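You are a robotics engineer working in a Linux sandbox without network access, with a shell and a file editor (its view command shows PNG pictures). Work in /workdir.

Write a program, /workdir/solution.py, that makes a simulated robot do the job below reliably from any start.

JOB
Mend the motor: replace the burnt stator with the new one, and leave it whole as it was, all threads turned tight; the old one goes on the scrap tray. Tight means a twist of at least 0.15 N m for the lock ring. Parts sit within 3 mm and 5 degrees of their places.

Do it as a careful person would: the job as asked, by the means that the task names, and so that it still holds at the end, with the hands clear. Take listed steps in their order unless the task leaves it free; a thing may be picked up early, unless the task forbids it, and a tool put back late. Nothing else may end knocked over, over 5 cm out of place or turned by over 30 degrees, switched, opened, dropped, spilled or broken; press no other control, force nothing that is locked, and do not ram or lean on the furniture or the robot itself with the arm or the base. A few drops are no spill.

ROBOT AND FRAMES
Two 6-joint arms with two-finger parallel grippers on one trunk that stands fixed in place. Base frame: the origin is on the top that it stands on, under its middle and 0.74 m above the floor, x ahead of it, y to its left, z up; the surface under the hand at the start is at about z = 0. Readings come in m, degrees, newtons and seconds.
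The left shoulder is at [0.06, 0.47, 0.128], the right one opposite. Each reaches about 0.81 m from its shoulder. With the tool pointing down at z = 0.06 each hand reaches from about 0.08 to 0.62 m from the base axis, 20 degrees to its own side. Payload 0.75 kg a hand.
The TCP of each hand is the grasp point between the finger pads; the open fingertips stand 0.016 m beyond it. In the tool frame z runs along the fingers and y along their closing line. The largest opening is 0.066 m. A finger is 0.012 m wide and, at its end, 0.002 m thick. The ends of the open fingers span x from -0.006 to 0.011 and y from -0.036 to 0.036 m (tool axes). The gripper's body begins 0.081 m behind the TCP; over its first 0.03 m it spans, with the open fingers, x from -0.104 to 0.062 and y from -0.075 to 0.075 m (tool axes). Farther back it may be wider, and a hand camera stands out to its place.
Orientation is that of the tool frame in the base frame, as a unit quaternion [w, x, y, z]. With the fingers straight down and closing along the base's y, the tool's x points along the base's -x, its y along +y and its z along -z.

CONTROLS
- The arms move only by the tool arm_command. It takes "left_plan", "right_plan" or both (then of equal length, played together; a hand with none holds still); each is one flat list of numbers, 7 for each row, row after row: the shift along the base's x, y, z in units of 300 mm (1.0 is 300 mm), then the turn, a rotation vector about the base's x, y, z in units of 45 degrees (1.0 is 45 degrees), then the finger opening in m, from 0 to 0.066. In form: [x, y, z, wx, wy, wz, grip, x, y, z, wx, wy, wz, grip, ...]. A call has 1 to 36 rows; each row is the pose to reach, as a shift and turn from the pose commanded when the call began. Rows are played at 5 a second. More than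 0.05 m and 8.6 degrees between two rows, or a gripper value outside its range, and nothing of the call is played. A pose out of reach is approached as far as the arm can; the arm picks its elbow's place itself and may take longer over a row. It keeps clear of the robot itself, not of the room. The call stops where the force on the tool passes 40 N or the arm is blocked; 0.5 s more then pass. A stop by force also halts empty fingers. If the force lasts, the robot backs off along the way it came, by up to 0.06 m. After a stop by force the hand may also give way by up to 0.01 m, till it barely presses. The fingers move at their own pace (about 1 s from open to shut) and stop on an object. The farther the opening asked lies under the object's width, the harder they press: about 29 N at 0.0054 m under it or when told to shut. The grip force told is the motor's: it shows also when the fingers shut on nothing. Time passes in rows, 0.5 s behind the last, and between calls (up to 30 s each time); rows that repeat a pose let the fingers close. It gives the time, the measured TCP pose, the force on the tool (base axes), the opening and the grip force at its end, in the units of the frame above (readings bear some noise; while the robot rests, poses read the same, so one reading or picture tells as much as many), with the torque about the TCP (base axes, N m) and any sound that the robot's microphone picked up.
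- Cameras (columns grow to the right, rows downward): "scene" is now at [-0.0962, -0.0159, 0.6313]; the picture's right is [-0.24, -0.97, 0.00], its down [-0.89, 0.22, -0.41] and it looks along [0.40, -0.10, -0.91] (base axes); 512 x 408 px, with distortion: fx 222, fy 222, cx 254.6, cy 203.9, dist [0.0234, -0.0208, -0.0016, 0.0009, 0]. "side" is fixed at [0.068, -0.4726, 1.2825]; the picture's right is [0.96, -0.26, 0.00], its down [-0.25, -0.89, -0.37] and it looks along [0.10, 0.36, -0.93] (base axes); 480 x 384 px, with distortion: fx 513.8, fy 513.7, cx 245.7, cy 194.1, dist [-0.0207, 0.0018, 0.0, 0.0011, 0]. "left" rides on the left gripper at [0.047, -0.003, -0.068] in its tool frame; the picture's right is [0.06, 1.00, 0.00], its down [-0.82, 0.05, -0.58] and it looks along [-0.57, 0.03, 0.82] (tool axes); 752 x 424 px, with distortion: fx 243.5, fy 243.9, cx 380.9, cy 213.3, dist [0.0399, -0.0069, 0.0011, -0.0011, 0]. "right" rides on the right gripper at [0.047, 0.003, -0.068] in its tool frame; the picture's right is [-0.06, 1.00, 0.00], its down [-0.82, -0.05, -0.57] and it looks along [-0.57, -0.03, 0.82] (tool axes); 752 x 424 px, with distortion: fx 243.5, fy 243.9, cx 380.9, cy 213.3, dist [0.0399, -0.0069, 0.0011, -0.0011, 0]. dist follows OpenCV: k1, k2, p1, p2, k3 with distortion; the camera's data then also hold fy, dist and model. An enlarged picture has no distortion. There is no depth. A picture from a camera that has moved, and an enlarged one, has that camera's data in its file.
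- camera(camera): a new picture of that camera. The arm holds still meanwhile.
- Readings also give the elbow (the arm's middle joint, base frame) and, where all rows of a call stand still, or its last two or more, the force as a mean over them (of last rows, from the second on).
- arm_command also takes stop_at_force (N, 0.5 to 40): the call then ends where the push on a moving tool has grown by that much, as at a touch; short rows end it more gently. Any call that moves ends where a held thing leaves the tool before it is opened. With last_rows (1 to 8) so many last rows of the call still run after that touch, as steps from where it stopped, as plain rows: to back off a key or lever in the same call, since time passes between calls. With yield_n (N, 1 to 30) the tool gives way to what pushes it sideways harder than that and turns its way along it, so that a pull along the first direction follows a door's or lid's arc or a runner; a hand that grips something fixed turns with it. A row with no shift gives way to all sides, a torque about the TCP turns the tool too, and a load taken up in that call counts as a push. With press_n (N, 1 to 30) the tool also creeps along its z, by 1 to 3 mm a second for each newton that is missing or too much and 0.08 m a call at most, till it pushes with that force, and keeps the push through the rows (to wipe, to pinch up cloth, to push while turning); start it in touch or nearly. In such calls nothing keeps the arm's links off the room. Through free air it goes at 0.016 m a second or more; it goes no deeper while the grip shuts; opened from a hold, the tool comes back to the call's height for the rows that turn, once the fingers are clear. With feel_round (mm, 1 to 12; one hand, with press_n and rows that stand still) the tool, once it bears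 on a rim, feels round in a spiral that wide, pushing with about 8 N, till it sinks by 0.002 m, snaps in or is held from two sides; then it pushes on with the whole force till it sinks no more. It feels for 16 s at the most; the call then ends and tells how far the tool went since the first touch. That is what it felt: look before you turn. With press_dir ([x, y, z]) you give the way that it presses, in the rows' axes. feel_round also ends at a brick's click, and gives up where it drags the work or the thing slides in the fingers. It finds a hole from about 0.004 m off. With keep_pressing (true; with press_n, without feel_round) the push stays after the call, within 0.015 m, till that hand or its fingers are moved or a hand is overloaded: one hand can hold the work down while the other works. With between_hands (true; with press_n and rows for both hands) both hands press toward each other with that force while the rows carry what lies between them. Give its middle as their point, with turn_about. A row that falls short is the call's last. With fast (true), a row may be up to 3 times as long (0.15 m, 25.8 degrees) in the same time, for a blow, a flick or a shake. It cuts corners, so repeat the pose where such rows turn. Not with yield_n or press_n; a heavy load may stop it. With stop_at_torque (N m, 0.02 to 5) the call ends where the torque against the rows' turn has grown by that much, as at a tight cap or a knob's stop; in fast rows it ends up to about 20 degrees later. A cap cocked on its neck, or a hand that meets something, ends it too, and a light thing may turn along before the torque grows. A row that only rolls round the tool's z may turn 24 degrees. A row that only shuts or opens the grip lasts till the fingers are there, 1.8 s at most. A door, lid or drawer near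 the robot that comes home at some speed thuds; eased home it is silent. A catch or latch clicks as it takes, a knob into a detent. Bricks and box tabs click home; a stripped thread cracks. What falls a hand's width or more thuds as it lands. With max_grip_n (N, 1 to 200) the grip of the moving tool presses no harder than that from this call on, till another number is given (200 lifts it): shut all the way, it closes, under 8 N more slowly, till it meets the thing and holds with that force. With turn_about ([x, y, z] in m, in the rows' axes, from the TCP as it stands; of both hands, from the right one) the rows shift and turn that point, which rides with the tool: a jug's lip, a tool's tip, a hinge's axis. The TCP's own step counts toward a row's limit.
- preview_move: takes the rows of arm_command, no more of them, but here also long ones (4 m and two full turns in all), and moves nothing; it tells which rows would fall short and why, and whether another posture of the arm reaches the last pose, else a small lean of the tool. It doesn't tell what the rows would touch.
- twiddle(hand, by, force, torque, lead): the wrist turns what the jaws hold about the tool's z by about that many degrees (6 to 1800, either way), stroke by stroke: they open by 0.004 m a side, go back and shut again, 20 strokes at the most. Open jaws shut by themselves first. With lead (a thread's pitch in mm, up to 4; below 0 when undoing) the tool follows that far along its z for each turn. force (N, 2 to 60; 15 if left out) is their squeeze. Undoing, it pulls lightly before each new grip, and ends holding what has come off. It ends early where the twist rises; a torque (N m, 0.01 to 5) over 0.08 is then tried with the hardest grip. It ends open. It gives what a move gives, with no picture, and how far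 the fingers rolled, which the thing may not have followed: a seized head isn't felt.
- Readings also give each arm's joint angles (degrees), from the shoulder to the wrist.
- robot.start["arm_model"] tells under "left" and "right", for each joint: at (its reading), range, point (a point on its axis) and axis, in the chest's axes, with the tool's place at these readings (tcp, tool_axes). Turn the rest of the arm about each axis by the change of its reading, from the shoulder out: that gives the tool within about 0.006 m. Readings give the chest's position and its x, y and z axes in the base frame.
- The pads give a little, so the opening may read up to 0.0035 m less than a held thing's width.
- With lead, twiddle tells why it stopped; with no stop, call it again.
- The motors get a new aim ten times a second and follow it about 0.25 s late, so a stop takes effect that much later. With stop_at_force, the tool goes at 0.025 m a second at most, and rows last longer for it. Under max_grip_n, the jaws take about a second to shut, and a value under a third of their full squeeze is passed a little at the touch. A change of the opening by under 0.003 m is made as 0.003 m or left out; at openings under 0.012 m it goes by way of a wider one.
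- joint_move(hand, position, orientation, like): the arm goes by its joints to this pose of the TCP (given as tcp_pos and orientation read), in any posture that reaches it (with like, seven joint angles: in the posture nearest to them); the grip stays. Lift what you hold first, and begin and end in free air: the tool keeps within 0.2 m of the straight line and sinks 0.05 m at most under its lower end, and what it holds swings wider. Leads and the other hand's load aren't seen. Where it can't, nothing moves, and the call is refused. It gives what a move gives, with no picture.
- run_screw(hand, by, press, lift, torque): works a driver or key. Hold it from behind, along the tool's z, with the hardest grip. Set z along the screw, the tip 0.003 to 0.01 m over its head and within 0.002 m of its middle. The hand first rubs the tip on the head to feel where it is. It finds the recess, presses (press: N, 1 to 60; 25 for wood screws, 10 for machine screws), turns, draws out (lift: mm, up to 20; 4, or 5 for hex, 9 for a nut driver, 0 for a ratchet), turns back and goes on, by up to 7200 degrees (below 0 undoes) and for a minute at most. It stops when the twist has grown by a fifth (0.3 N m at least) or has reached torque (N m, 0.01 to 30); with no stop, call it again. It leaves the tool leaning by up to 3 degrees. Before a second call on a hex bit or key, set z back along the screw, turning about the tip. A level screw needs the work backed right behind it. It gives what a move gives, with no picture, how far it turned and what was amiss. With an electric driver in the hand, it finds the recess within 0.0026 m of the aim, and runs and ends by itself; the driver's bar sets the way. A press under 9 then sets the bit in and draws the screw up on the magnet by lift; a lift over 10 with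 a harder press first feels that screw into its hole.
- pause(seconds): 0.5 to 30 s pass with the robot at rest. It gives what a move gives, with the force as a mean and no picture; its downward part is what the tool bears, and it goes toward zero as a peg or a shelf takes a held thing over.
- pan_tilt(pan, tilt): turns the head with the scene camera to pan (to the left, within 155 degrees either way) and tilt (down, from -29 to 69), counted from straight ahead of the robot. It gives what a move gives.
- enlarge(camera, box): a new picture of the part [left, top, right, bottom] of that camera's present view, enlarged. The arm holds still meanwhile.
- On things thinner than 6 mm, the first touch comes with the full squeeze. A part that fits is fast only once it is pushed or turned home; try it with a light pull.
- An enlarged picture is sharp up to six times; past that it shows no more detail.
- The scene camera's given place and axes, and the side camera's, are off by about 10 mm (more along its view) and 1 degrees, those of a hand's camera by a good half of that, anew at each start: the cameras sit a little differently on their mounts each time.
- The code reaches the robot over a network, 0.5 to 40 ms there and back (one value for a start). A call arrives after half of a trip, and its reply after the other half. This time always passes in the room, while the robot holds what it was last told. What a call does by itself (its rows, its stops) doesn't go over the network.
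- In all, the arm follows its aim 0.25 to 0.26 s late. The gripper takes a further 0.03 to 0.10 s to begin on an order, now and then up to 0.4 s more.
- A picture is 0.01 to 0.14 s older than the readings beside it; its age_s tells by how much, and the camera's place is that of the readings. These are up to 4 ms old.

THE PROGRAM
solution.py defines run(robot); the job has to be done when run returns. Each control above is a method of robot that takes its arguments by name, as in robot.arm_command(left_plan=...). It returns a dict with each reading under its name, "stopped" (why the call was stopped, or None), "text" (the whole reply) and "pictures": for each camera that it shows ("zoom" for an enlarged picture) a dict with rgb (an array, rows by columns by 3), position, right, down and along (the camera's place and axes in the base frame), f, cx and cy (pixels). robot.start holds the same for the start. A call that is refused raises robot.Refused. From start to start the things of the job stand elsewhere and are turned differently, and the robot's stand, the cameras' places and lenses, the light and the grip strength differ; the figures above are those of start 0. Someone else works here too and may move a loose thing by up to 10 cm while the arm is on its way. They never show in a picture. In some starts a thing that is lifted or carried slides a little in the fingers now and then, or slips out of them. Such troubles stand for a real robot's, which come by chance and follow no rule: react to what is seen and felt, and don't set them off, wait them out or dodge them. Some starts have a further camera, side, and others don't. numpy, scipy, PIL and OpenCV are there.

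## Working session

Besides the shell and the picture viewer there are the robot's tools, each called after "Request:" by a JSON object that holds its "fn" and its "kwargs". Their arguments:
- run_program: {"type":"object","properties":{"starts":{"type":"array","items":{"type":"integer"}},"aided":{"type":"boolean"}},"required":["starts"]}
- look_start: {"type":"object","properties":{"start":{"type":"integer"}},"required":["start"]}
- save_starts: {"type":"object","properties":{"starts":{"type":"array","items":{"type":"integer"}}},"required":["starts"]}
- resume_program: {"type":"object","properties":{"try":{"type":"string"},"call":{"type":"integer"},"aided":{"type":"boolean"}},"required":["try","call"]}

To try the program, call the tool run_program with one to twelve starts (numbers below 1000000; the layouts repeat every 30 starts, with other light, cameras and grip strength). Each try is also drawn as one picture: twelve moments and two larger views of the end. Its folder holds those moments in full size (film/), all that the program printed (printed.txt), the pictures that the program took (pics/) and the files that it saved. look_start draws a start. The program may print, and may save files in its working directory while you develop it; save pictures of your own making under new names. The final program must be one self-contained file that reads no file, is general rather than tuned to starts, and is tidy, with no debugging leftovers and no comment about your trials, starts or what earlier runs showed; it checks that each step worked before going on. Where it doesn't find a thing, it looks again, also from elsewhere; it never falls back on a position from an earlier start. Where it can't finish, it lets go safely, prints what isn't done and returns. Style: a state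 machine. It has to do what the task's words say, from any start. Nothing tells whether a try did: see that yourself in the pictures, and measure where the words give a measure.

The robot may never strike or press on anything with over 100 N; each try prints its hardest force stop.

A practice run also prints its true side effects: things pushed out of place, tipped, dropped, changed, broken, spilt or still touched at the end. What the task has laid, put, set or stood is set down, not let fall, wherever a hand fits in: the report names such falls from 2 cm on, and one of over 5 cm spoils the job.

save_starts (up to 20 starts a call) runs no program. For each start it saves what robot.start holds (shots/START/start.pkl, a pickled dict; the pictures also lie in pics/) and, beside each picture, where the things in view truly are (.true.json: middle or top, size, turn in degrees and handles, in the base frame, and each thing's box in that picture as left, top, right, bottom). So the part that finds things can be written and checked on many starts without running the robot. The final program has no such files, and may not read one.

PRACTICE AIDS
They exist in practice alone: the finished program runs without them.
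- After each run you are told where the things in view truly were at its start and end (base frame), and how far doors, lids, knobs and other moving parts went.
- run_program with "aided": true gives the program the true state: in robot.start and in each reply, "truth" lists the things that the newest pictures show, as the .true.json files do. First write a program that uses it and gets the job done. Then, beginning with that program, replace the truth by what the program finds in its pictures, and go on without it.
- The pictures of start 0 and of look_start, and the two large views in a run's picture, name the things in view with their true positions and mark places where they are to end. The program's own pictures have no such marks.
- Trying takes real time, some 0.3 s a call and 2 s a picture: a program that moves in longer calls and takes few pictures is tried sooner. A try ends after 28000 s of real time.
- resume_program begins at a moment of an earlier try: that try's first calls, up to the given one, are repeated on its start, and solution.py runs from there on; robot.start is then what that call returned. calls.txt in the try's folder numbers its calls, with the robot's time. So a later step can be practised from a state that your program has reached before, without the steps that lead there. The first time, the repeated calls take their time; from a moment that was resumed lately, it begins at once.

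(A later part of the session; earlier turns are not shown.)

```bash
cd /workdir && cat src/g_things.py src/h_room.py
```

```text
# ---------------------------------------------------------------- the things, each in its own frame with z up

TUBE_TOP = 0.0873
CORNERS = 0.0723 * np.array([(1, 1), (-1, 1), (-1, -1), (1, -1)])


def cuboid(half, low, high):
    return np.array([(x, y, z) for x in (-half, half) for y in (-half, half) for z in (low, high)])


def square(eye, half, low, high, colour):
    """The silhouette of a flat square box."""
    edges = Edges()
    for k in range(4):
        out, across = toward(90 * k), 0.87 * half * toward(90 * k + 90)
        side_shows = eye @ out > half + 0.1 * eye[2] * (low > 0)
        middle = half * out + EZ * (low if side_shows else high)
        edges += line(middle - across, middle + across, EZ if side_shows else -out, colour, 20)
    return edges


class Thing:
    """Something to be found in pictures and kept clear of."""

    name = ""
    period = 0              # degrees of turn after which its edges look the same; 0 if it is round
    mark = ("", 0.0, 0.0)   # colour, radius and height of the patch that it is searched by
    vivid = 0.06            # by how much that patch stands out, at the least
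    detail = ()             # points round what is worth enlarging
    solids = ()             # what hides other things from a camera
    wires = ()              # lines of points, each with its radius, that do so too
    bulk = ()               # upright cylinders (x, y, radius, low, high) that the hands keep clear of

    def __init__(self):
        self.pose = None

    @property
    def place(self):
        return self.pose[:3, 3]

    @property
    def yaw(self):
        return 0.0 if self.pose is None else heading(self.pose[:3, 0])

    def stances(self):
        """Poses about its origin to fit it from: as it is believed to stand, at each turn that looks different."""
        stance = np.eye(4) if self.pose is None else frame(self.pose[:3, :3])
        return [turn(EZ, yaw) @ stance for yaw in np.arange(-self.period / 2, self.period / 2 + 1, 9)[:10]]

    def edges(self, eye):
        raise NotImplementedError

    def model(self, eye):
        edges = self.edges(eye)
        return edges[~behind(eye, edges.points, self.solids)]


class Stand(Thing):
    name, period, mark, detail = "thrust stand", 90, ("blue", 0.086, 0.01), cuboid(0.11, 0, 0.06)
    solids = [(0, 0, 0.0235, 0.052, 0.054), (0, 0, 0.015, 0.055, 0.059), (0, 0, 0.0055, 0.059, 0.085)]
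    wires = [([(x, y, 0.017), (x, y, 0.021)], 0.009) for x, y in CORNERS]
    bulk = [(0, 0, 0.092, 0, 0.016), (0, 0, 0.065, 0, 0.05), (0, 0, 0.025, 0, 0.06), (0, 0, 0.007, 0, TUBE_TOP),
            *[(x, y, 0.02, 0, 0.025) for x, y in CORNERS]]

    def edges(self, eye):
        edges = square(eye, 0.086, 0.0035, 0.0115, "blue")
        for corner in CORNERS:
            edges += outline(eye, 0.008, 0.013, 0.0242, "yellow", 24, corner)
        edges += outline(eye, 0.0248, 0.051, 0.055, "-blue", 48)
        return edges + circle(0.0029, 0.0863, "dark", 16)


class ScrapTray(Thing):
    name, period, mark, detail = "scrap tray", 90, ("red", 0.06, 0.014), cuboid(0.09, 0, 0.03)
    vivid, floor = 0.5, 0.004
    solids = [((x, y, 0), (x + dx, y + dy, 0.027))
              for x, y, dx, dy in ((-0.059, -0.059, 0.118, 0.003), (-0.059, 0.056, 0.118, 0.003),
                                   (-0.059, -0.059, 0.003, 0.118), (0.056, -0.059, 0.003, 0.118))]
    bulk = [(0, 0, 0.055, 0, floor)] + [(*(0.058 * toward(side) + along * toward(side + 90))[:2], 0.007, 0, 0.028)
                                        for side in range(0, 360, 90) for along in np.arange(-0.058, 0.05, 0.0145)]

    def edges(self, eye):
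        return square(eye, 0.06, 0.0, 0.028, "red")


class SparesTray(Thing):
    name, floor = "spares tray", 0.004
    bulk = [(0, 0, 0.055, 0, floor)] + [(*0.063 * toward(way)[:2], 0.013, 0, 0.013) for way in range(0, 360, 20)]


class Leaflet(Thing):
    """A stiff sheet that leans back from its origin, the middle of its foot."""

    name, half_width, length, up = "leaflet", 0.21, 0.297, np.array([0.454, 0.0, 0.891])
    bulk = [(depth, y, 0.02, 0, min(0.27, 0.02 + 2 * depth))
            for y in np.linspace(-0.21, 0.21, 17) for depth in np.arange(0.005, 0.19, 0.02)]

    @classmethod
    def border(cls, beyond):
        """Points on a line that runs at some distance round the sheet."""
        half, shares = (cls.half_width + beyond) * EY, np.linspace(0, 1, 20)[:, None]
        foot, top = -beyond * (EX if beyond > 0 else cls.up), (cls.length + beyond) * cls.up
        corners = [foot - half, foot + half, top + half, top - half]
        return np.concatenate([a + shares * (b - a) for a, b in zip(corners, np.roll(corners, 1, 0))])


class Part(Thing):
    """A part of the motor. Its origin is the middle of its underside."""

    seat = 0.0              # height of its origin on the stand
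    entry = TUBE_TOP        # the height from which down the stand guides it
    lift = 0.045            # how far it has to be raised from its seat to be taken away
    push = 6.0              # the most force that it needs to go home (N)
    snaps = False           # whether it is heard going home
    grip, width = 0.0, 0.0  # height of the fingertips on it, and its width there
    sides = range(0, 360, 15)       # the hand's yaws from which it is taken
    tilts = (0, 10, 15, 20)
    belly, repose = 0.0, 90         # when it lies on its side: the height at which it is taken, and its axis' lean
    lying_tilts, stoop = (85, 75, 65), 35   # the hand's angles to its axis then, and the hand's lean to stand it up
    proof = 0.6             # the share of its edges that has to agree before it is taken to have tumbled
    repeat = 15             # degrees of turn after which it fits the stand as before
    pattern = None          # radii and height of the orange pattern that tells its turn

    def __init__(self):
        super().__init__()
        self.home_yaw = 0.0

    @property
    def top(self):
        return max(solid[4] for solid in self.bulk)

    @property
    def lies(self):
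        return lean(self.pose) > 50

    def grasps(self):
        """The sides and tilts that are fit to work with."""
        return [(side, tilt) for tilt in self.tilts for side in self.sides]

    def makeshifts(self):
        """The sides and tilts that serve only to fetch it from an awkward place, or to stand it up."""
        if self.lies:
            return [grasp for tilt in self.lying_tilts for grasp in ((270, tilt), (90, -tilt))]
        return [(side, tilt) for tilt in (28, -28, 35, -35) for side in range(0, 360, 30)]

    def tumbles(self):
        """Poses to fit it from after a fall, about the point under its colour patch."""
        _, radius, height = self.mark
        return [turn(EZ, self.yaw)] + [shift(0, 0, radius) @ turn(EZ, yaw) @ turn(EX, tip) @ shift(0, 0, -height)
                                       for tip, step in ((35, 45), (self.repose, 20)) for yaw in range(0, 360, step)]


class Guard(Part):
    name, period, mark = "wire guard", 90, ("yellow", 0.012, 0.137)
    seat, entry, lift, push, snaps = 0.012, 0.0242, 0.125, 33.0, True
    grip, width, sides, repeat = 0.128, 0.024, (45, 135, 225, 315), 90
    detail = np.concatenate([cuboid(0.012, 0.125, 0.146), *[cuboid(0.01, -0.02, 0.03) + (x, y, 0) for x, y in CORNERS]])
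    solids = [(0, 0, 0.016, 0.12, 0.124), (0, 0, 0.011, 0.126, 0.144)]
    hoops = ((0.1021, 0.0769), (0.1021, 0.0989), (0.07, 0.121), (0.04, 0.121))
    wires = ([([radius * toward(way) + z * EZ for way in range(0, 361, 15)], 0.0013) for radius, z in hoops]
             + [([radius * toward(way) + z * EZ for radius, z in ((0, 0.121), (0.08, 0.121), (0.102, 0.099))], 0.0013)
                for way in range(0, 360, 45)]
             + [([(x, y, 0), (x, y, 0.077)], 0.0025) for x, y in CORNERS] + [([0.131 * EZ, 0.139 * EZ], 0.013)])
    bulk = [(0, 0, 0.104, 0.075, 0.123), (0, 0, 0.016, 0.119, 0.146), *[(x, y, 0.003, 0, 0.1) for x, y in CORNERS]]

    def tumbles(self):
        knob = shift(0, 0, self.mark[2])
        return [knob @ turn(toward(way), tip) @ turn(EZ, yaw) @ inv(knob)
                for tip in (8, 18) for way in range(0, 360, 45) for yaw in range(0, self.period, 10)]

    def edges(self, eye):
        edges = outline(eye, 0.012, 0.1248, 0.1453, "yellow", 48, bevel=0.001)
        for radius, z in self.hoops:
            edges += wire(circle(radius, z, "wire", 48), 0.0013)
        for k in range(8):
            out, across = toward(45 * k), toward(45 * k + 90)
            edges += wire(line(0.02 * out + 0.121 * EZ, 0.08 * out + 0.121 * EZ, across, "wire", 10), 0.0013)
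            if k % 2:
                edges += wire(line(0.1022 * out + 0.006 * EZ, 0.1022 * out + 0.07 * EZ, across, "wire", 20), 0.0025)
        return edges


class Rotor(Part):
    name, mark, detail = "rotor", ("teal", 0.0188, 0.018), cuboid(0.025, -0.005, 0.055)
    seat, push, snaps = 0.06, 33.0, True
    grip, width, sides, tilts, repeat = 0.0445, 0.018, (90, 270), (0, -8, 8), 180
    belly, repose, lying_tilts, stoop = 0.051, 111, (73,), 55
    pattern = (np.linspace(0.025, 0.08, 12), 0.039)
    solids = [(0, 0, 0.0175, 0.001, 0.028), (0, 0, 0.008, 0.03, 0.052),
              ((-0.087, -0.009, 0.036), (0.087, 0.009, 0.042))]
    bulk = [(0, 0, 0.019, 0, 0.044), (0, 0, 0.01, 0, 0.054),
            *[(x, 0, 0.011, 0.034, 0.044) for x in np.arange(-0.08, 0.081, 0.016)]]

    def edges(self, eye):
        shoulder = 0.0302 if np.hypot(*eye[:2]) > 1.5 * eye[2] else 0.0292
        return (outline(eye, 0.0188, 0.0, shoulder, "teal", 64, bevel=0.001)
                + outline(eye, 0.009, 0.043, 0.0534, "any", 32, bevel=0.001))


class Ring(Part):
    name, mark, detail = "lock ring", ("yellow", 0.012, 0.006), cuboid(0.02, -0.005, 0.015)
    seat, lift, push = 0.0772, 0.03, 4.0
    grip, width, tilts, belly = 0.002, 0.024, (0,), 0.0044
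    thread_start, pitch = 0.0801, 0.001
    solids = [(0, 0, 0.0108, 0.0005, 0.008)]
    bulk = [(0, 0, 0.012, 0, 0.009)]

    def edges(self, eye):
        return outline(eye, 0.0119, 0.0, 0.0088, "yellow", 56) + circle(0.0061, 0.0088, "any", 24)


class NewStator(Part):
    name, mark, detail = "new stator", ("coil", 0.0153, 0.01), cuboid(0.024, -0.005, 0.02)
    seat = 0.0622
    grip, width, repeat, belly = 0.005, 0.0305, 30, 0.0075
    pattern = (np.linspace(0.0095, 0.013, 5), 0.0135)
    solids = [(0, 0, 0.0135, 0.002, 0.0125)]
    bulk = [(0, 0, 0.016, 0, 0.015)]

    def edges(self, eye):
        face = 0.015 * (eye[2] > 0.0075)
        return (outline(eye, 0.0153, 0.0017, 0.0133, "green", 72)
                + circle(0.00835, face, "green", 36) + circle(0.0063, face, "any", 24))


class OldStator(NewStator):
    name, mark, pattern, proof = "burnt stator", ("dark", 0.0153, 0.008), None, 0.8

    def edges(self, eye):
        return outline(eye, 0.0153, 0.0017, 0.0133, "dark", 72)


# ---------------------------------------------------------------- finding things in pictures

def hidden_by(things, camera, stencil):
    """A test of which points (camera frame) lie behind these things, or in the stencil."""
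    for thing in things:
        for points, radius in thing.wires:
            stencil.stroke(apply(inv(camera) @ thing.pose, points), radius)

    def hidden(points):
        flat = points.reshape(-1, 3)
        out = stencil(flat)
        for thing in things:
            T = inv(thing.pose) @ camera
            out |= behind(T[:3, 3], apply(T, flat), thing.solids)
        return out.reshape(points.shape[:-1])

    return hidden


def sweep(view, camera, thing, centre, span, covered=None):
    """Places on the level of centre, within span of it, where a picture shows the thing's colour patch; best first."""
    colour, radius, height = thing.mark
    image = np.maximum(view.map(colour), np.median(view.map(colour)))
    step = np.clip(radius / 3, 0.004, 0.012)
    grid = np.stack(np.meshgrid(*[np.arange(-s, s + 1e-6, step) for s in span], [height], indexing="ij"), -1)[:, :, 0]
    means = []
    for spots in (circle(0.45 * radius, 0, "", 7) + circle(0.8 * radius, 0, "", 13), circle(1.65 * radius, 0, "", 16)):
        points = apply(inv(camera), (centre + grid)[:, :, None] + spots.points)
        pixels = view.project(points)
        valid = view.inside(pixels) & (points[..., 2] > 0.02) & (True if covered is None else ~covered(points))
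        means.append(((view.sample(image, pixels) * valid).sum(2) / np.maximum(valid.sum(2), 1), valid.mean(2)))
    score = (means[0][0] - means[1][0]) * np.minimum(1, 2 * np.minimum(means[0][1], means[1][1])) ** 2
    peaks = (score == ndimage.maximum_filter(score, int(2 * radius / step) + 1)) & (score > thing.vivid)
    return (centre + grid[peaks] - height * EZ)[np.argsort(-score[peaks])]


def align(views, camera, thing, place, stances, slack, covered=None):
    """The best fit of a thing that is near a place in about one of some stances."""
    distance = np.linalg.norm(place - camera[:3, 3])
    reach = 1000 * np.clip(0.3 * thing.mark[1], 0.005, 0.009) / distance
    tries = []
    for stance in stances:
        guess = inv(camera) @ shift(*place) @ stance
        for scale in (0.94, 1.0, 1.06):
            scaled = shift(*((scale - 1) * apply(guess, thing.mark[2] * EZ))) @ guess
            pose, score = best_shift(views[-1], thing.model, scaled, 0.7 * thing.mark[1] / distance, covered)
            rough = refine(views[-1:], thing.model, pose, slack, [reach, reach / 2], covered, guess)
            tries.append((rough.share() + score, rough.pose, guess))
    return max((refine(views, thing.model, pose, slack, [reach, reach / 2, reach / 4, 4], covered, guess)
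                for _, pose, guess in sorted(tries, key=lambda t: -t[0])[:3]), key=Fit.share)


def pattern_turn(view, part, T, covered=None):
    """By how many degrees a part's orange pattern is turned from its x axis; None if it can't be made out."""
    (radii, height), period = part.pattern, part.repeat
    points = apply(T, [circle(radius, height, "", 360).points for radius in radii])
    pixels = view.project(points)
    valid = view.inside(pixels) & (True if covered is None else ~covered(points))
    orange = np.clip(view.sample(view.map("orange"), pixels), 0, 0.5) * valid
    folded = orange.reshape(-1, period).sum(0) / np.maximum(valid.reshape(-1, period).sum(0), len(radii) / 2)
    if folded.max() - folded.min() < 0.04:
        return None
    weight = np.maximum(folded - (0.65 * folded.max() + 0.35 * folded.min()), 0)
    return np.angle((weight * np.exp(2j * np.pi * (np.arange(period) + 0.5) / period)).sum()) * period / (2 * np.pi)


def survey_maps(view, camera, known):
    """Which pixels show marks or edges, not plain surface, and which show the known solids."""
    colours = cv2.GaussianBlur(view.rgb, (0, 0), 1.0)
    contrast = cv2.morphologyEx(colours, cv2.MORPH_GRADIENT, np.ones((3, 3), np.uint8)).max(2)
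    busy = (contrast / (colours.mean(2) + 25) > 0.075).astype(np.float32)
    masked = np.zeros_like(busy)
    for x, y, radius, low, high in known:
        rims = np.concatenate([circle(radius + 0.02, z, "", 16, (x, y)).points for z in (low, high + 0.005)])
        cv2.fillConvexPoly(masked, cv2.convexHull(view.project(apply(inv(camera), rims)).astype(np.int32)), 1)
    return busy * (1 - masked), masked


def table_outline(view, camera, known):
    """Where the plain table ends, along rays that fan out from under the camera."""
    ways = np.array([toward(way) for way in range(-80, 81)])
    points = camera[:3, 3] * (1, 1, 0) + ways[:, None] * np.arange(0.25, 0.95, 0.004)[:, None]
    met = view.sample(survey_maps(view, camera, known)[0], view.project(apply(inv(camera), points))) > 0.5
    met[:, -1] = True
    return points[np.arange(len(ways)), ndimage.median_filter(met.argmax(1), 5)]


def find_leaflet(view, camera, known):
    """The pose at which the leaflet's sheet best covers a printed area with plain surroundings, and how well."""
    busy, masked = survey_maps(view, camera, known)
    printed = cv2.morphologyEx(busy, cv2.MORPH_CLOSE, cv2.getStructuringElement(cv2.MORPH_ELLIPSE, (21, 21)))
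    printed = cv2.GaussianBlur(cv2.morphologyEx(printed, cv2.MORPH_OPEN, np.ones((7, 7), np.uint8)), (0, 0), 2)
    places = np.stack(np.meshgrid(np.arange(0.25, 0.65, 0.01), np.arange(-0.3, 0.3, 0.01), [0]), -1).reshape(-1, 1, 3)
    best = (0.0, None)
    for yaw in range(-24, 25, 3):
        means = []
        for beyond in (-0.02, 0.02):
            pixels = view.project(apply(inv(camera), places + apply(turn(EZ, yaw), Leaflet.border(beyond))))
            shows = (1 - view.sample(masked, pixels)) * view.inside(pixels)
            means.append((view.sample(printed, pixels) * shows).sum(1) / (shows.sum(1) + 3))
        score = means[0] - means[1]
        if score.max() > best[0]:
            best = (score.max(), shift(*places[score.argmax(), 0]) @ turn(EZ, yaw))
    return best


# ---------------------------------------------------------------- room to move; solids are rows (x, y, radius, low, high)

MARGIN = 0.03
SLANT, ACROSS = 25, 60      # degrees between hand and part from which a grasp is a makeshift, and one of a lying part
TRUNK = np.array([(0.0, 0.0, 0.055, 0.0, 0.02), (0.0, 0.0, 0.04, 0.0, 0.7)])
TABLE = np.array([(0.0, 0.0, 2.0, -0.1, 0.0)])


def placed(bulk, T):
    solids = np.array(bulk, float)
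    foot = apply(T, solids[:, [0, 1, 3]])
    return np.c_[foot[:, :2], solids[:, 2], foot[:, 2], foot[:, 2] + solids[:, 4] - solids[:, 3]]


def hand_bulk(opening):
    """The fingers, the body, the camera and the wrist, in the tool's frame."""
    fingers = [(x, side * (opening / 2 + 0.001 + min(0.45 * back, 0.025)), TIP[2] - back)
               for back in (0, 0.012, 0.025, 0.04, 0.06, 0.08) for side in (-1, 1)
               for x in (0.006 + 0.19 * back, -0.001 - 0.36 * back)]
    body = [(x, y, -0.081) for x in np.linspace(-0.104, 0.062, 7) for y in np.linspace(-0.075, 0.075, 7)]
    camera = [(x, y, -0.055) for x in (0.03, 0.07) for y in (-0.022, 0.022)]
    wrist = [(x, y, z) for x in (-0.04, 0.04) for y in (-0.04, 0.04) for z in (-0.14, -0.2)]
    return np.array([(x, y, 0.002, z, z + 0.05) for x, y, z in fingers + body + camera + wrist])


def gaps(movers, solids):
    """For each mover and solid: the gap sideways, and how far the mover is above and below the solid."""
    a, b = movers[:, None], solids[None]
    return (np.hypot(a[..., 0] - b[..., 0], a[..., 1] - b[..., 1]) - a[..., 2] - b[..., 2],
            a[..., 3] - b[..., 4], b[..., 3] - a[..., 4])


def clearance(movers, solids):
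    return float(np.max(gaps(movers, solids), 0).min(initial=1.0))


def rise(movers, solids):
    """By how much movers have to be raised to pass over the solids."""
    beside, above, _ = gaps(movers, solids)
    return float(np.where(beside < MARGIN, MARGIN - above, 0).max(initial=0.0))


def nearby(solids, place, distance):
    return solids[np.hypot(*(solids[:, :2] - place[:2]).T) - solids[:, 2] < distance]


def upright(T):
    return shift(*T[:3, 3]) @ turn(EZ, heading(T[:3, 0]))


def levelled(T):
    """The pose of a lying part, rolled about its axis till its x axis is level."""
    across = unit(np.cross(EZ, T[:3, 2]))
    return frame(np.column_stack([across, np.cross(T[:3, 2], across), T[:3, 2]]), T[:3, 3])


def grasp(part, pose, side, tilt):
    """The tool's pose for taking a part that stands or lies at a pose."""
    if abs(tilt) > ACROSS:
        return pose @ hand_pose(part.belly * EZ, side, tilt) @ shift(0, 0, 0.005)
    return pose @ hand_pose((part.grip + 0.003 * (abs(tilt) > SLANT)) * EZ, side, tilt)


def hold_of(part, side, tilt):
    """The pose, in the tool's frame, of a part that is taken so; of a lying one, once it is stood up."""
    return inv(grasp(part, np.eye(4), side, np.clip(tilt, -part.stoop, part.stoop)))


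class Room:
    """Where things are believed to be, and the choices of grasps, places and ways that follow from it."""

    def __init__(self, shoulders):
        self.stand, self.scrap, self.spares, self.leaflet = Stand(), ScrapTray(), SparesTray(), Leaflet()
        self.guard, self.rotor, self.ring, self.old, self.new = Guard(), Rotor(), Ring(), OldStator(), NewStator()
        self.parts = [self.guard, self.rotor, self.ring, self.old, self.new]
        self.bases = np.array([(x, y, 0.1, 0, 0.17) for x, y, _ in shoulders])
        self.table = np.zeros((0, 3))       # the outline of the free table
        self.shunned = []                   # places where putting something by has failed

    def things(self, *without):
        return [thing for thing in [self.stand, self.scrap, self.spares, self.leaflet, *self.parts]
                if thing.pose is not None and thing not in without]

    def walls(self):
        """What is too high to pass over: the robot's trunk, and the wall right behind the leaflet."""
        back = 0.6 if self.leaflet.pose is None else self.leaflet.place[0] + 0.2
        return np.vstack([TRUNK, (back + 10, 0, 10, 0, 2)])

    def groups(self, *without, robot=True):
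        return [placed(thing.bulk, thing.pose) for thing in self.things(*without)] + [self.walls(), self.bases] * robot

    def obstacles(self, *without, robot=True):
        return np.concatenate([np.zeros((0, 5))] + self.groups(*without, robot=robot))

    def seat(self, part, turns=0):
        return self.stand.pose @ shift(0, 0, part.seat) @ turn(EZ, part.home_yaw + turns * part.repeat)

    def on_stand(self, part):
        if part.pose is None:
            return False
        off = part.place - self.stand.place
        return np.hypot(*off[:2]) < 0.006 and part.seat - 0.008 < off[2] < part.entry - 0.002

    def move_stand(self, pose):
        """Notes a new pose of the stand, and of all that is on it."""
        for part in list(filter(self.on_stand, self.parts)):
            part.pose = pose @ inv(self.stand.pose) @ part.pose
        self.stand.pose = pose

    def strain(self, arm, part, tool, groups):
        """How awkward it is to work on a part with the tool at a pose: little reach, little room, much roll."""
        hand = placed(hand_bulk(part.width + 0.014), tool)
        reach = min(arm.reach(tool), arm.reach(raised(tool, part.lift)))
        room = [clearance(hand, nearby(solids, tool[:3, 3], 0.2)) for solids in groups]
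        return (np.exp(-np.maximum([reach] + room, -0.1) / 0.01).sum() + 0.03 * (arm.roll(tool) / 90) ** 2
                + np.interp(lean(tool @ DOWN), (0, 38, 180), (0, 0.038, 20)))

    def best_seat(self, arm, part, hold):
        """The strain of the best turn at which to mount a part that is held so, and the part's pose then."""
        groups = self.groups(self.stand, *self.parts)
        seats = [self.seat(part, turns) for turns in range(360 // part.repeat)]
        return best((self.strain(arm, part, seat @ inv(hold), groups) + 0.02 * (turns > 0), seat)
                    for turns, seat in enumerate(seats))

    def best_drop(self, arm, part, hold):
        """The strain of the best turn at which to lay a part that is held so on the scrap tray, and its pose then."""
        groups = self.groups(part)
        poses = [shift(*self.scrap.place + self.scrap.floor * EZ) @ turn(EZ, yaw) for yaw in range(0, 360, 15)]
        return best((self.strain(arm, part, pose @ inv(hold), groups), pose) for pose in poses)

    def best_grasp(self, arm, part, then=None):
        """The strain, side and tilt of the best way to take a part where it is; then: what is to be done with it."""
        groups = self.groups(part)
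        if self.on_stand(part):
            groups = self.groups(self.stand, *filter(self.on_stand, self.parts))
        later = {way: then(arm, part, hold_of(part, *way))[0] if then else 0.0 for way in part.grasps()}
        if not self.on_stand(part):
            later = dict.fromkeys(part.makeshifts(), 1 + min(later.values())) | ({} if part.lies else later)
        return best((self.strain(arm, part, grasp(part, part.pose, *way), groups) + cost, *way)
                    for way, cost in later.items())

    def best_arm(self, arms, part, then=None):
        """The arm that takes a part with more ease and then does something with it, or else puts it by."""
        def strain(arm):
            cost, side, tilt = self.best_grasp(arm, part, then)
            return cost if then else cost + self.parking(arm, part, hold_of(part, side, tilt))[0]

        return min(arms, key=strain)

    def reserved(self, *without):
        """The room that a hand will need over the trays and over the parts that are put by."""
        spots = [(self.scrap.place, 0.01)] + [(part.place, part.grip) for part in self.parts
                                              if part not in without and not self.on_stand(part)]
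        return np.array([solid for (x, y, _), height in spots
                         for solid in ((x, y, 0.045, 0, 0.3), (x, y, 0.105, height + 0.09, 0.3))])

    def parking(self, arm, part, hold):
        """The strain of putting by a part that is held so at the roomiest place on the table, and its pose then."""
        solids, kept, hand = self.obstacles(part), self.reserved(part), hand_bulk(part.width + 0.014)
        footprint = max(np.hypot(x, y) + radius for x, y, radius, low, _ in part.bulk if low == 0)
        side, slanted, choices = yaw_of(inv(hold)), lean(DOWN @ hold) > SLANT, []

        def leeway(tool):
            return min(clearance(placed(hand, tool), near), arm.reach(tool) + 0.015, arm.reach(raised(tool, 0.05)) + 0.015)

        for way in -np.sign(arm.chain.shoulder[1]) * np.arange(-24, 76, 3):
            for radius in np.arange(0.24, 0.52, 0.02):
                place = arm.chain.shoulder * (1, 1, 0) + radius * toward(way)
                near = nearby(solids, place, 0.2)
                edge = cv2.pointPolygonTest(self.table[:, :2].astype(np.float32), place[:2].tolist(), True) - footprint
                if min(edge, clearance(placed(part.bulk[:1], shift(*place)), near)) < 0:
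                    continue
                rolls = []
                for roll in (0, -30, 30, -60, 60, -90, 90):
                    pose = shift(*place) @ turn(EZ, way + roll - side)
                    room = min(edge, clearance(placed(part.bulk, pose), np.concatenate([near, kept])),
                               leeway(pose @ inv(hold)))
                    if room > 0.002 and slanted:
                        room = min(room, max(leeway(grasp(part, pose, other, 0)) for other in part.sides))
                    if room > 0.002:
                        rolls.append((2 * np.exp(-room / 0.015) + 0.0005 * abs(roll)
                                      + sum(np.linalg.norm(place - other) < 0.07 for other in self.shunned)
                                      + 0.2 * np.linalg.norm(place - self.stand.place), pose))
                choices += sorted(rolls, key=lambda choice: choice[0])[:1]
        distinct, start = [], raised(part.pose, 0.02) @ inv(hold)
        for cost, pose in sorted(choices, key=lambda choice: choice[0]):
            if len(distinct) < 8 and all(np.linalg.norm((pose - other)[:3, 3]) > 0.05 for _, other in distinct):
                distinct.append((cost + self.way(arm, start, raised(pose, MARGIN) @ inv(hold), part, hold)[0], pose))
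        return best(distinct + [(np.inf, None)])

    def way(self, arm, start, goal, part, hold):
        """The strain and the poses of a way for the hand, and a part that it may hold, over and round everything."""
        foot, hand = arm.chain.shoulder * (1, 1, 0), hand_bulk(part.width if part else OPEN)
        solids = np.concatenate([self.obstacles(part, robot=False), self.bases, TABLE])
        shares = np.linspace(0, 1, len(arm.line(start, goal, 0.02)) + 1)
        (first, way0), (last, way1) = ((np.hypot(*(T[:3, 3] - foot)[:2]), heading(T[:3, 3] - foot)) for T in (start, goal))
        routes = [((0, 1), (first, last), (way0, way1))]
        if len(shares) > 8:
            routes += [((0, 0.25, 0.75, 1), (first, radius, radius, last),
                        (way0, way0 + cut * (way1 - way0), way1 - cut * (way1 - way0), way1))
                       for radius in np.arange(0.25, 0.47, 0.03) for cut in (0, 0.25)]
        plans, straight = [], arm.between(start, goal, shares)
        for knots, radii, ways in routes:
            poses = [frame(T[:3, :3], foot + radius * toward(way) + T[2, 3] * EZ)
                     for T, radius, way in zip(straight, np.interp(shares, knots, radii), np.interp(shares, knots, ways))]
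            heights, crowding = [], 0.0
            for T in poses:
                movers = np.concatenate([placed(hand, T)] + ([placed(part.bulk, T @ hold)] if part else []))
                heights.append(T[2, 3] + rise(movers, nearby(solids, T[:3, 3], 0.22)))
                crowding = max(crowding, 0.02 - clearance(movers, self.walls()))
            heights = ndimage.maximum_filter1d(heights, 3)
            heights = np.minimum(np.maximum.accumulate(heights), np.maximum.accumulate(heights[::-1])[::-1])
            poses = [raised(T, height - T[2, 3]) for T, height in zip(poses, heights)]
            short = max(0.0, 0.005 - min(arm.reach(T) for T in poses))
            plans.append((heights.max() + heights.mean() + 0.2 * np.abs(np.diff(radii)).sum() + 30 * (short + crowding), poses))
        return best(plans)
```

```bash
cd /workdir && cat src/i_sight.py
```

```text
# ---------------------------------------------------------------- keeping the room up to date from pictures

GOOD = 0.55     # the share of a model's edges that has to agree with a picture
CLEAR = 0.7     # the share from which no other pose is tried
SURE = 0.77     # the share from which no other place is tried


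class Lost(Trouble):
    def __init__(self, thing, how="isn't seen where it was expected"):
        super().__init__(f"the {thing.name} {how}")
        self.thing = thing


class Sight:
    def __init__(self, room):
        self.room = room

    def hidden(self, eye, thing):
        return hidden_by([other for other in self.room.things(thing) if other.solids], eye.camera(), eye.cover())

    def note(self, eye, views, thing, fit):
        """Takes a fit as a thing's pose."""
        room, pose = self.room, eye.camera() @ fit.pose
        if lean(pose) < 5 or thing not in room.parts:
            pose = upright(pose)
        elif lean(pose) > 50:
            pose = levelled(pose)
        pose[2, 3] *= thing in room.parts
        if thing is room.stand:
            room.move_stand(pose)
        thing.pose = pose
        if thing in room.parts:
            if room.on_stand(thing):
                thing.pose[:3, 3] = (*room.stand.place[:2], max(thing.place[2], thing.seat))
            self.note_turn(eye, views, thing)

    def note_turn(self, eye, views, part):
        """Takes a part's turn from its pattern, as the sharpest picture that holds all of it shows it."""
        if part.pattern and not part.lies:
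            T, hidden = inv(eye.camera()) @ part.pose, self.hidden(eye, part)
            rim = apply(T, circle(part.pattern[0][-1], part.pattern[1], "").points)
            view = views[-1] if views[-1].inside(views[-1].project(rim)).mean() > 0.8 else views[0]
            part.pose = part.pose @ turn(EZ, pattern_turn(view, part, T, hidden) or 0)

    def search(self, eye, view, thing, centre, span, tries=4, least=GOOD):
        """Looks for a thing within span of a place, first where nothing else is known. Gives its fit, or None."""
        camera, hidden = eye.camera(), self.hidden(eye, thing)
        places = sweep(view, camera, thing, centre, span, hidden)[:25]
        taken = behind(camera[:3, 3], places + thing.mark[2] * EZ, self.room.obstacles(thing, robot=False))
        slack = [0.02, 0.02, 0.01 if isinstance(eye, Arm) or thing.period else 0.003, 1.5, 1.5, 10]
        found = []
        for place in places[np.argsort(taken, kind="stable")][:tries]:
            views = eye.closer(view, apply(inv(camera), place + thing.detail))
            fit = align(views, camera, thing, place, thing.stances(), slack, hidden)
            if fit.share() < CLEAR and thing in self.room.parts and isinstance(eye, Arm):
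                fallen = align(views, camera, thing, place, thing.tumbles(), [0.02, 0.02, 0.02, 15, 15, 15], hidden)
                fit = fallen if fallen.share() > max(fit.share() + 0.1, thing.proof) else fit
            if fit.share() > least and fit.shown > (0.45 if thing in self.room.parts else 0.3):
                found.append((-fit.share(), views, fit))
                if fit.share() > SURE:
                    break
        if not found:
            return None
        _, views, fit = best(found)
        self.note(eye, views, thing, fit)
        return fit

    def locate(self, arm, part, views=None):
        """Measures the pose of a part that is about where it is believed to be. Tells whether it is there."""
        camera, hidden = arm.camera(), self.hidden(arm, part)
        guess, slack = inv(camera) @ part.pose, [0.01, 0.01, 0.005, 1, 1, 5]
        views = views or arm.closer(arm.look(), apply(guess, part.detail))
        fit = refine(views, part.model, guess, slack, [20, 12, 8, 5, 4], hidden)
        if fit.share() < CLEAR:
            fit = max(fit, align(views, camera, part, part.place, part.stances(), slack, hidden), key=Fit.share)
        there = fit.share() > GOOD and fit.shown > 0.45 and np.linalg.norm((fit.pose - guess)[:3, 3]) < 0.03
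        if there:
            self.note(arm, views, part, fit)
        return there

    def seated(self, arm, part, views):
        """Tells whether a part is on the stand, and measures its pose there."""
        there = self.tube_covered(arm, views[-1]) if part is self.room.old else self.locate(arm, part, views)
        return there and self.room.on_stand(part)

    def tube_covered(self, arm, view):
        """Whether something dark hides the middle of the stand's bright tube, as the burnt stator does."""
        T = inv(arm.camera()) @ self.room.stand.pose
        front = 0.0055 * unit(inv(T)[:3, 3] * (1, 1, 0))
        pixels = view.project(apply(T, front + np.array([0.069, 0.07, 0.071, 0.081, 0.082, 0.083])[:, None] * EZ))
        middle, top = -view.sample(view.map("dark"), pixels).reshape(2, 3).mean(1)
        return middle < 0.79 * top

    def fingers(self, arm):
        """Fits the fingers in the hand's camera, which tells how that sits on the hand."""
        views = arm.closer(arm.look(), apply(arm.tool_in_camera, finger_edges(arm.opening).points))
        return find_fingers(views, arm.tool_in_camera, arm.opening)

    def stand(self, arm, detail=None):
        """Measures the hand's pose against the stand, and the held part's in the hand. Gives the pictures."""
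        stand, view = self.room.stand, arm.look()
        if arm.held:
            self.hold(arm, [view])
        hidden, guess, slack = self.hidden(arm, stand), inv(arm.camera()) @ stand.pose, [0.005] * 3 + [1.0] * 3
        fit = refine([view], stand.model, guess, slack, [30, 20, 12, 8, 5], hidden)
        if fit.share() < CLEAR:
            tries = [best_shift(view, stand.model, shift(*(scale * guess[:3, 3])) @ turn(unit(guess[:3, 3]), roll)
                                @ frame(guess[:3, :3]), 0.2, hidden) for roll in (-5, 0, 5) for scale in (0.92, 1, 1.08)]
            other = max((refine([view], stand.model, pose, [0.03] * 3 + [5] * 3, [40, 25, 15, 8, 5], hidden, guess)
                         for pose, _ in sorted(tries, key=lambda t: -t[1])[:3]), key=Fit.share)
            fit = other if other.share() > fit.share() + 0.1 else fit
        if fit.share() < GOOD:
            raise Lost(stand)
        views = [view] if detail is None else arm.closer(view, apply(fit.pose @ inv(stand.pose), detail))
        fit = refine(views, stand.model, fit.pose, slack, [8, 5, 4], hidden)
        if arm.held:
            self.hold(arm, views)
        if arm.anchored and np.linalg.norm((fit.pose - guess)[:3, 3]) > 0.015:
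            self.note(arm, views, stand, fit)
        arm.anchor(stand.pose @ inv(fit.pose) @ arm.tool_in_camera)
        return views

    def hold(self, arm, views=None):
        """Measures how the held part sits in the fingers, where it may have slid or turned."""
        part, guess, cover = arm.held, arm.tool_in_camera @ arm.hold, arm.cover()
        views = views or arm.closer(arm.look(), apply(guess, part.detail))
        fit = refine(views, part.model, guess, [0.002] * 3 + [2] * 3, [20, 12, 8, 5, 4], cover)
        if fit.share() < CLEAR:
            for swing in (0, -5, 5, -10, 10, -20, 20):
                swung = arm.tool_in_camera @ shift(*TIP) @ turn(EY, swing) @ shift(*-TIP) @ arm.hold
                start = best_shift(views[0], part.model, swung, 0.08, cover)[0]
                other = refine(views, part.model, start, [0.005] * 3 + [3, 3, 8], [30, 20, 12, 8, 5, 4], cover, swung)
                fit = other if other.share() > fit.share() + 0.03 else fit
        if fit.share() > GOOD - 0.1:
            arm.hold = inv(arm.tool_in_camera) @ fit.pose
            arm.carry()
```

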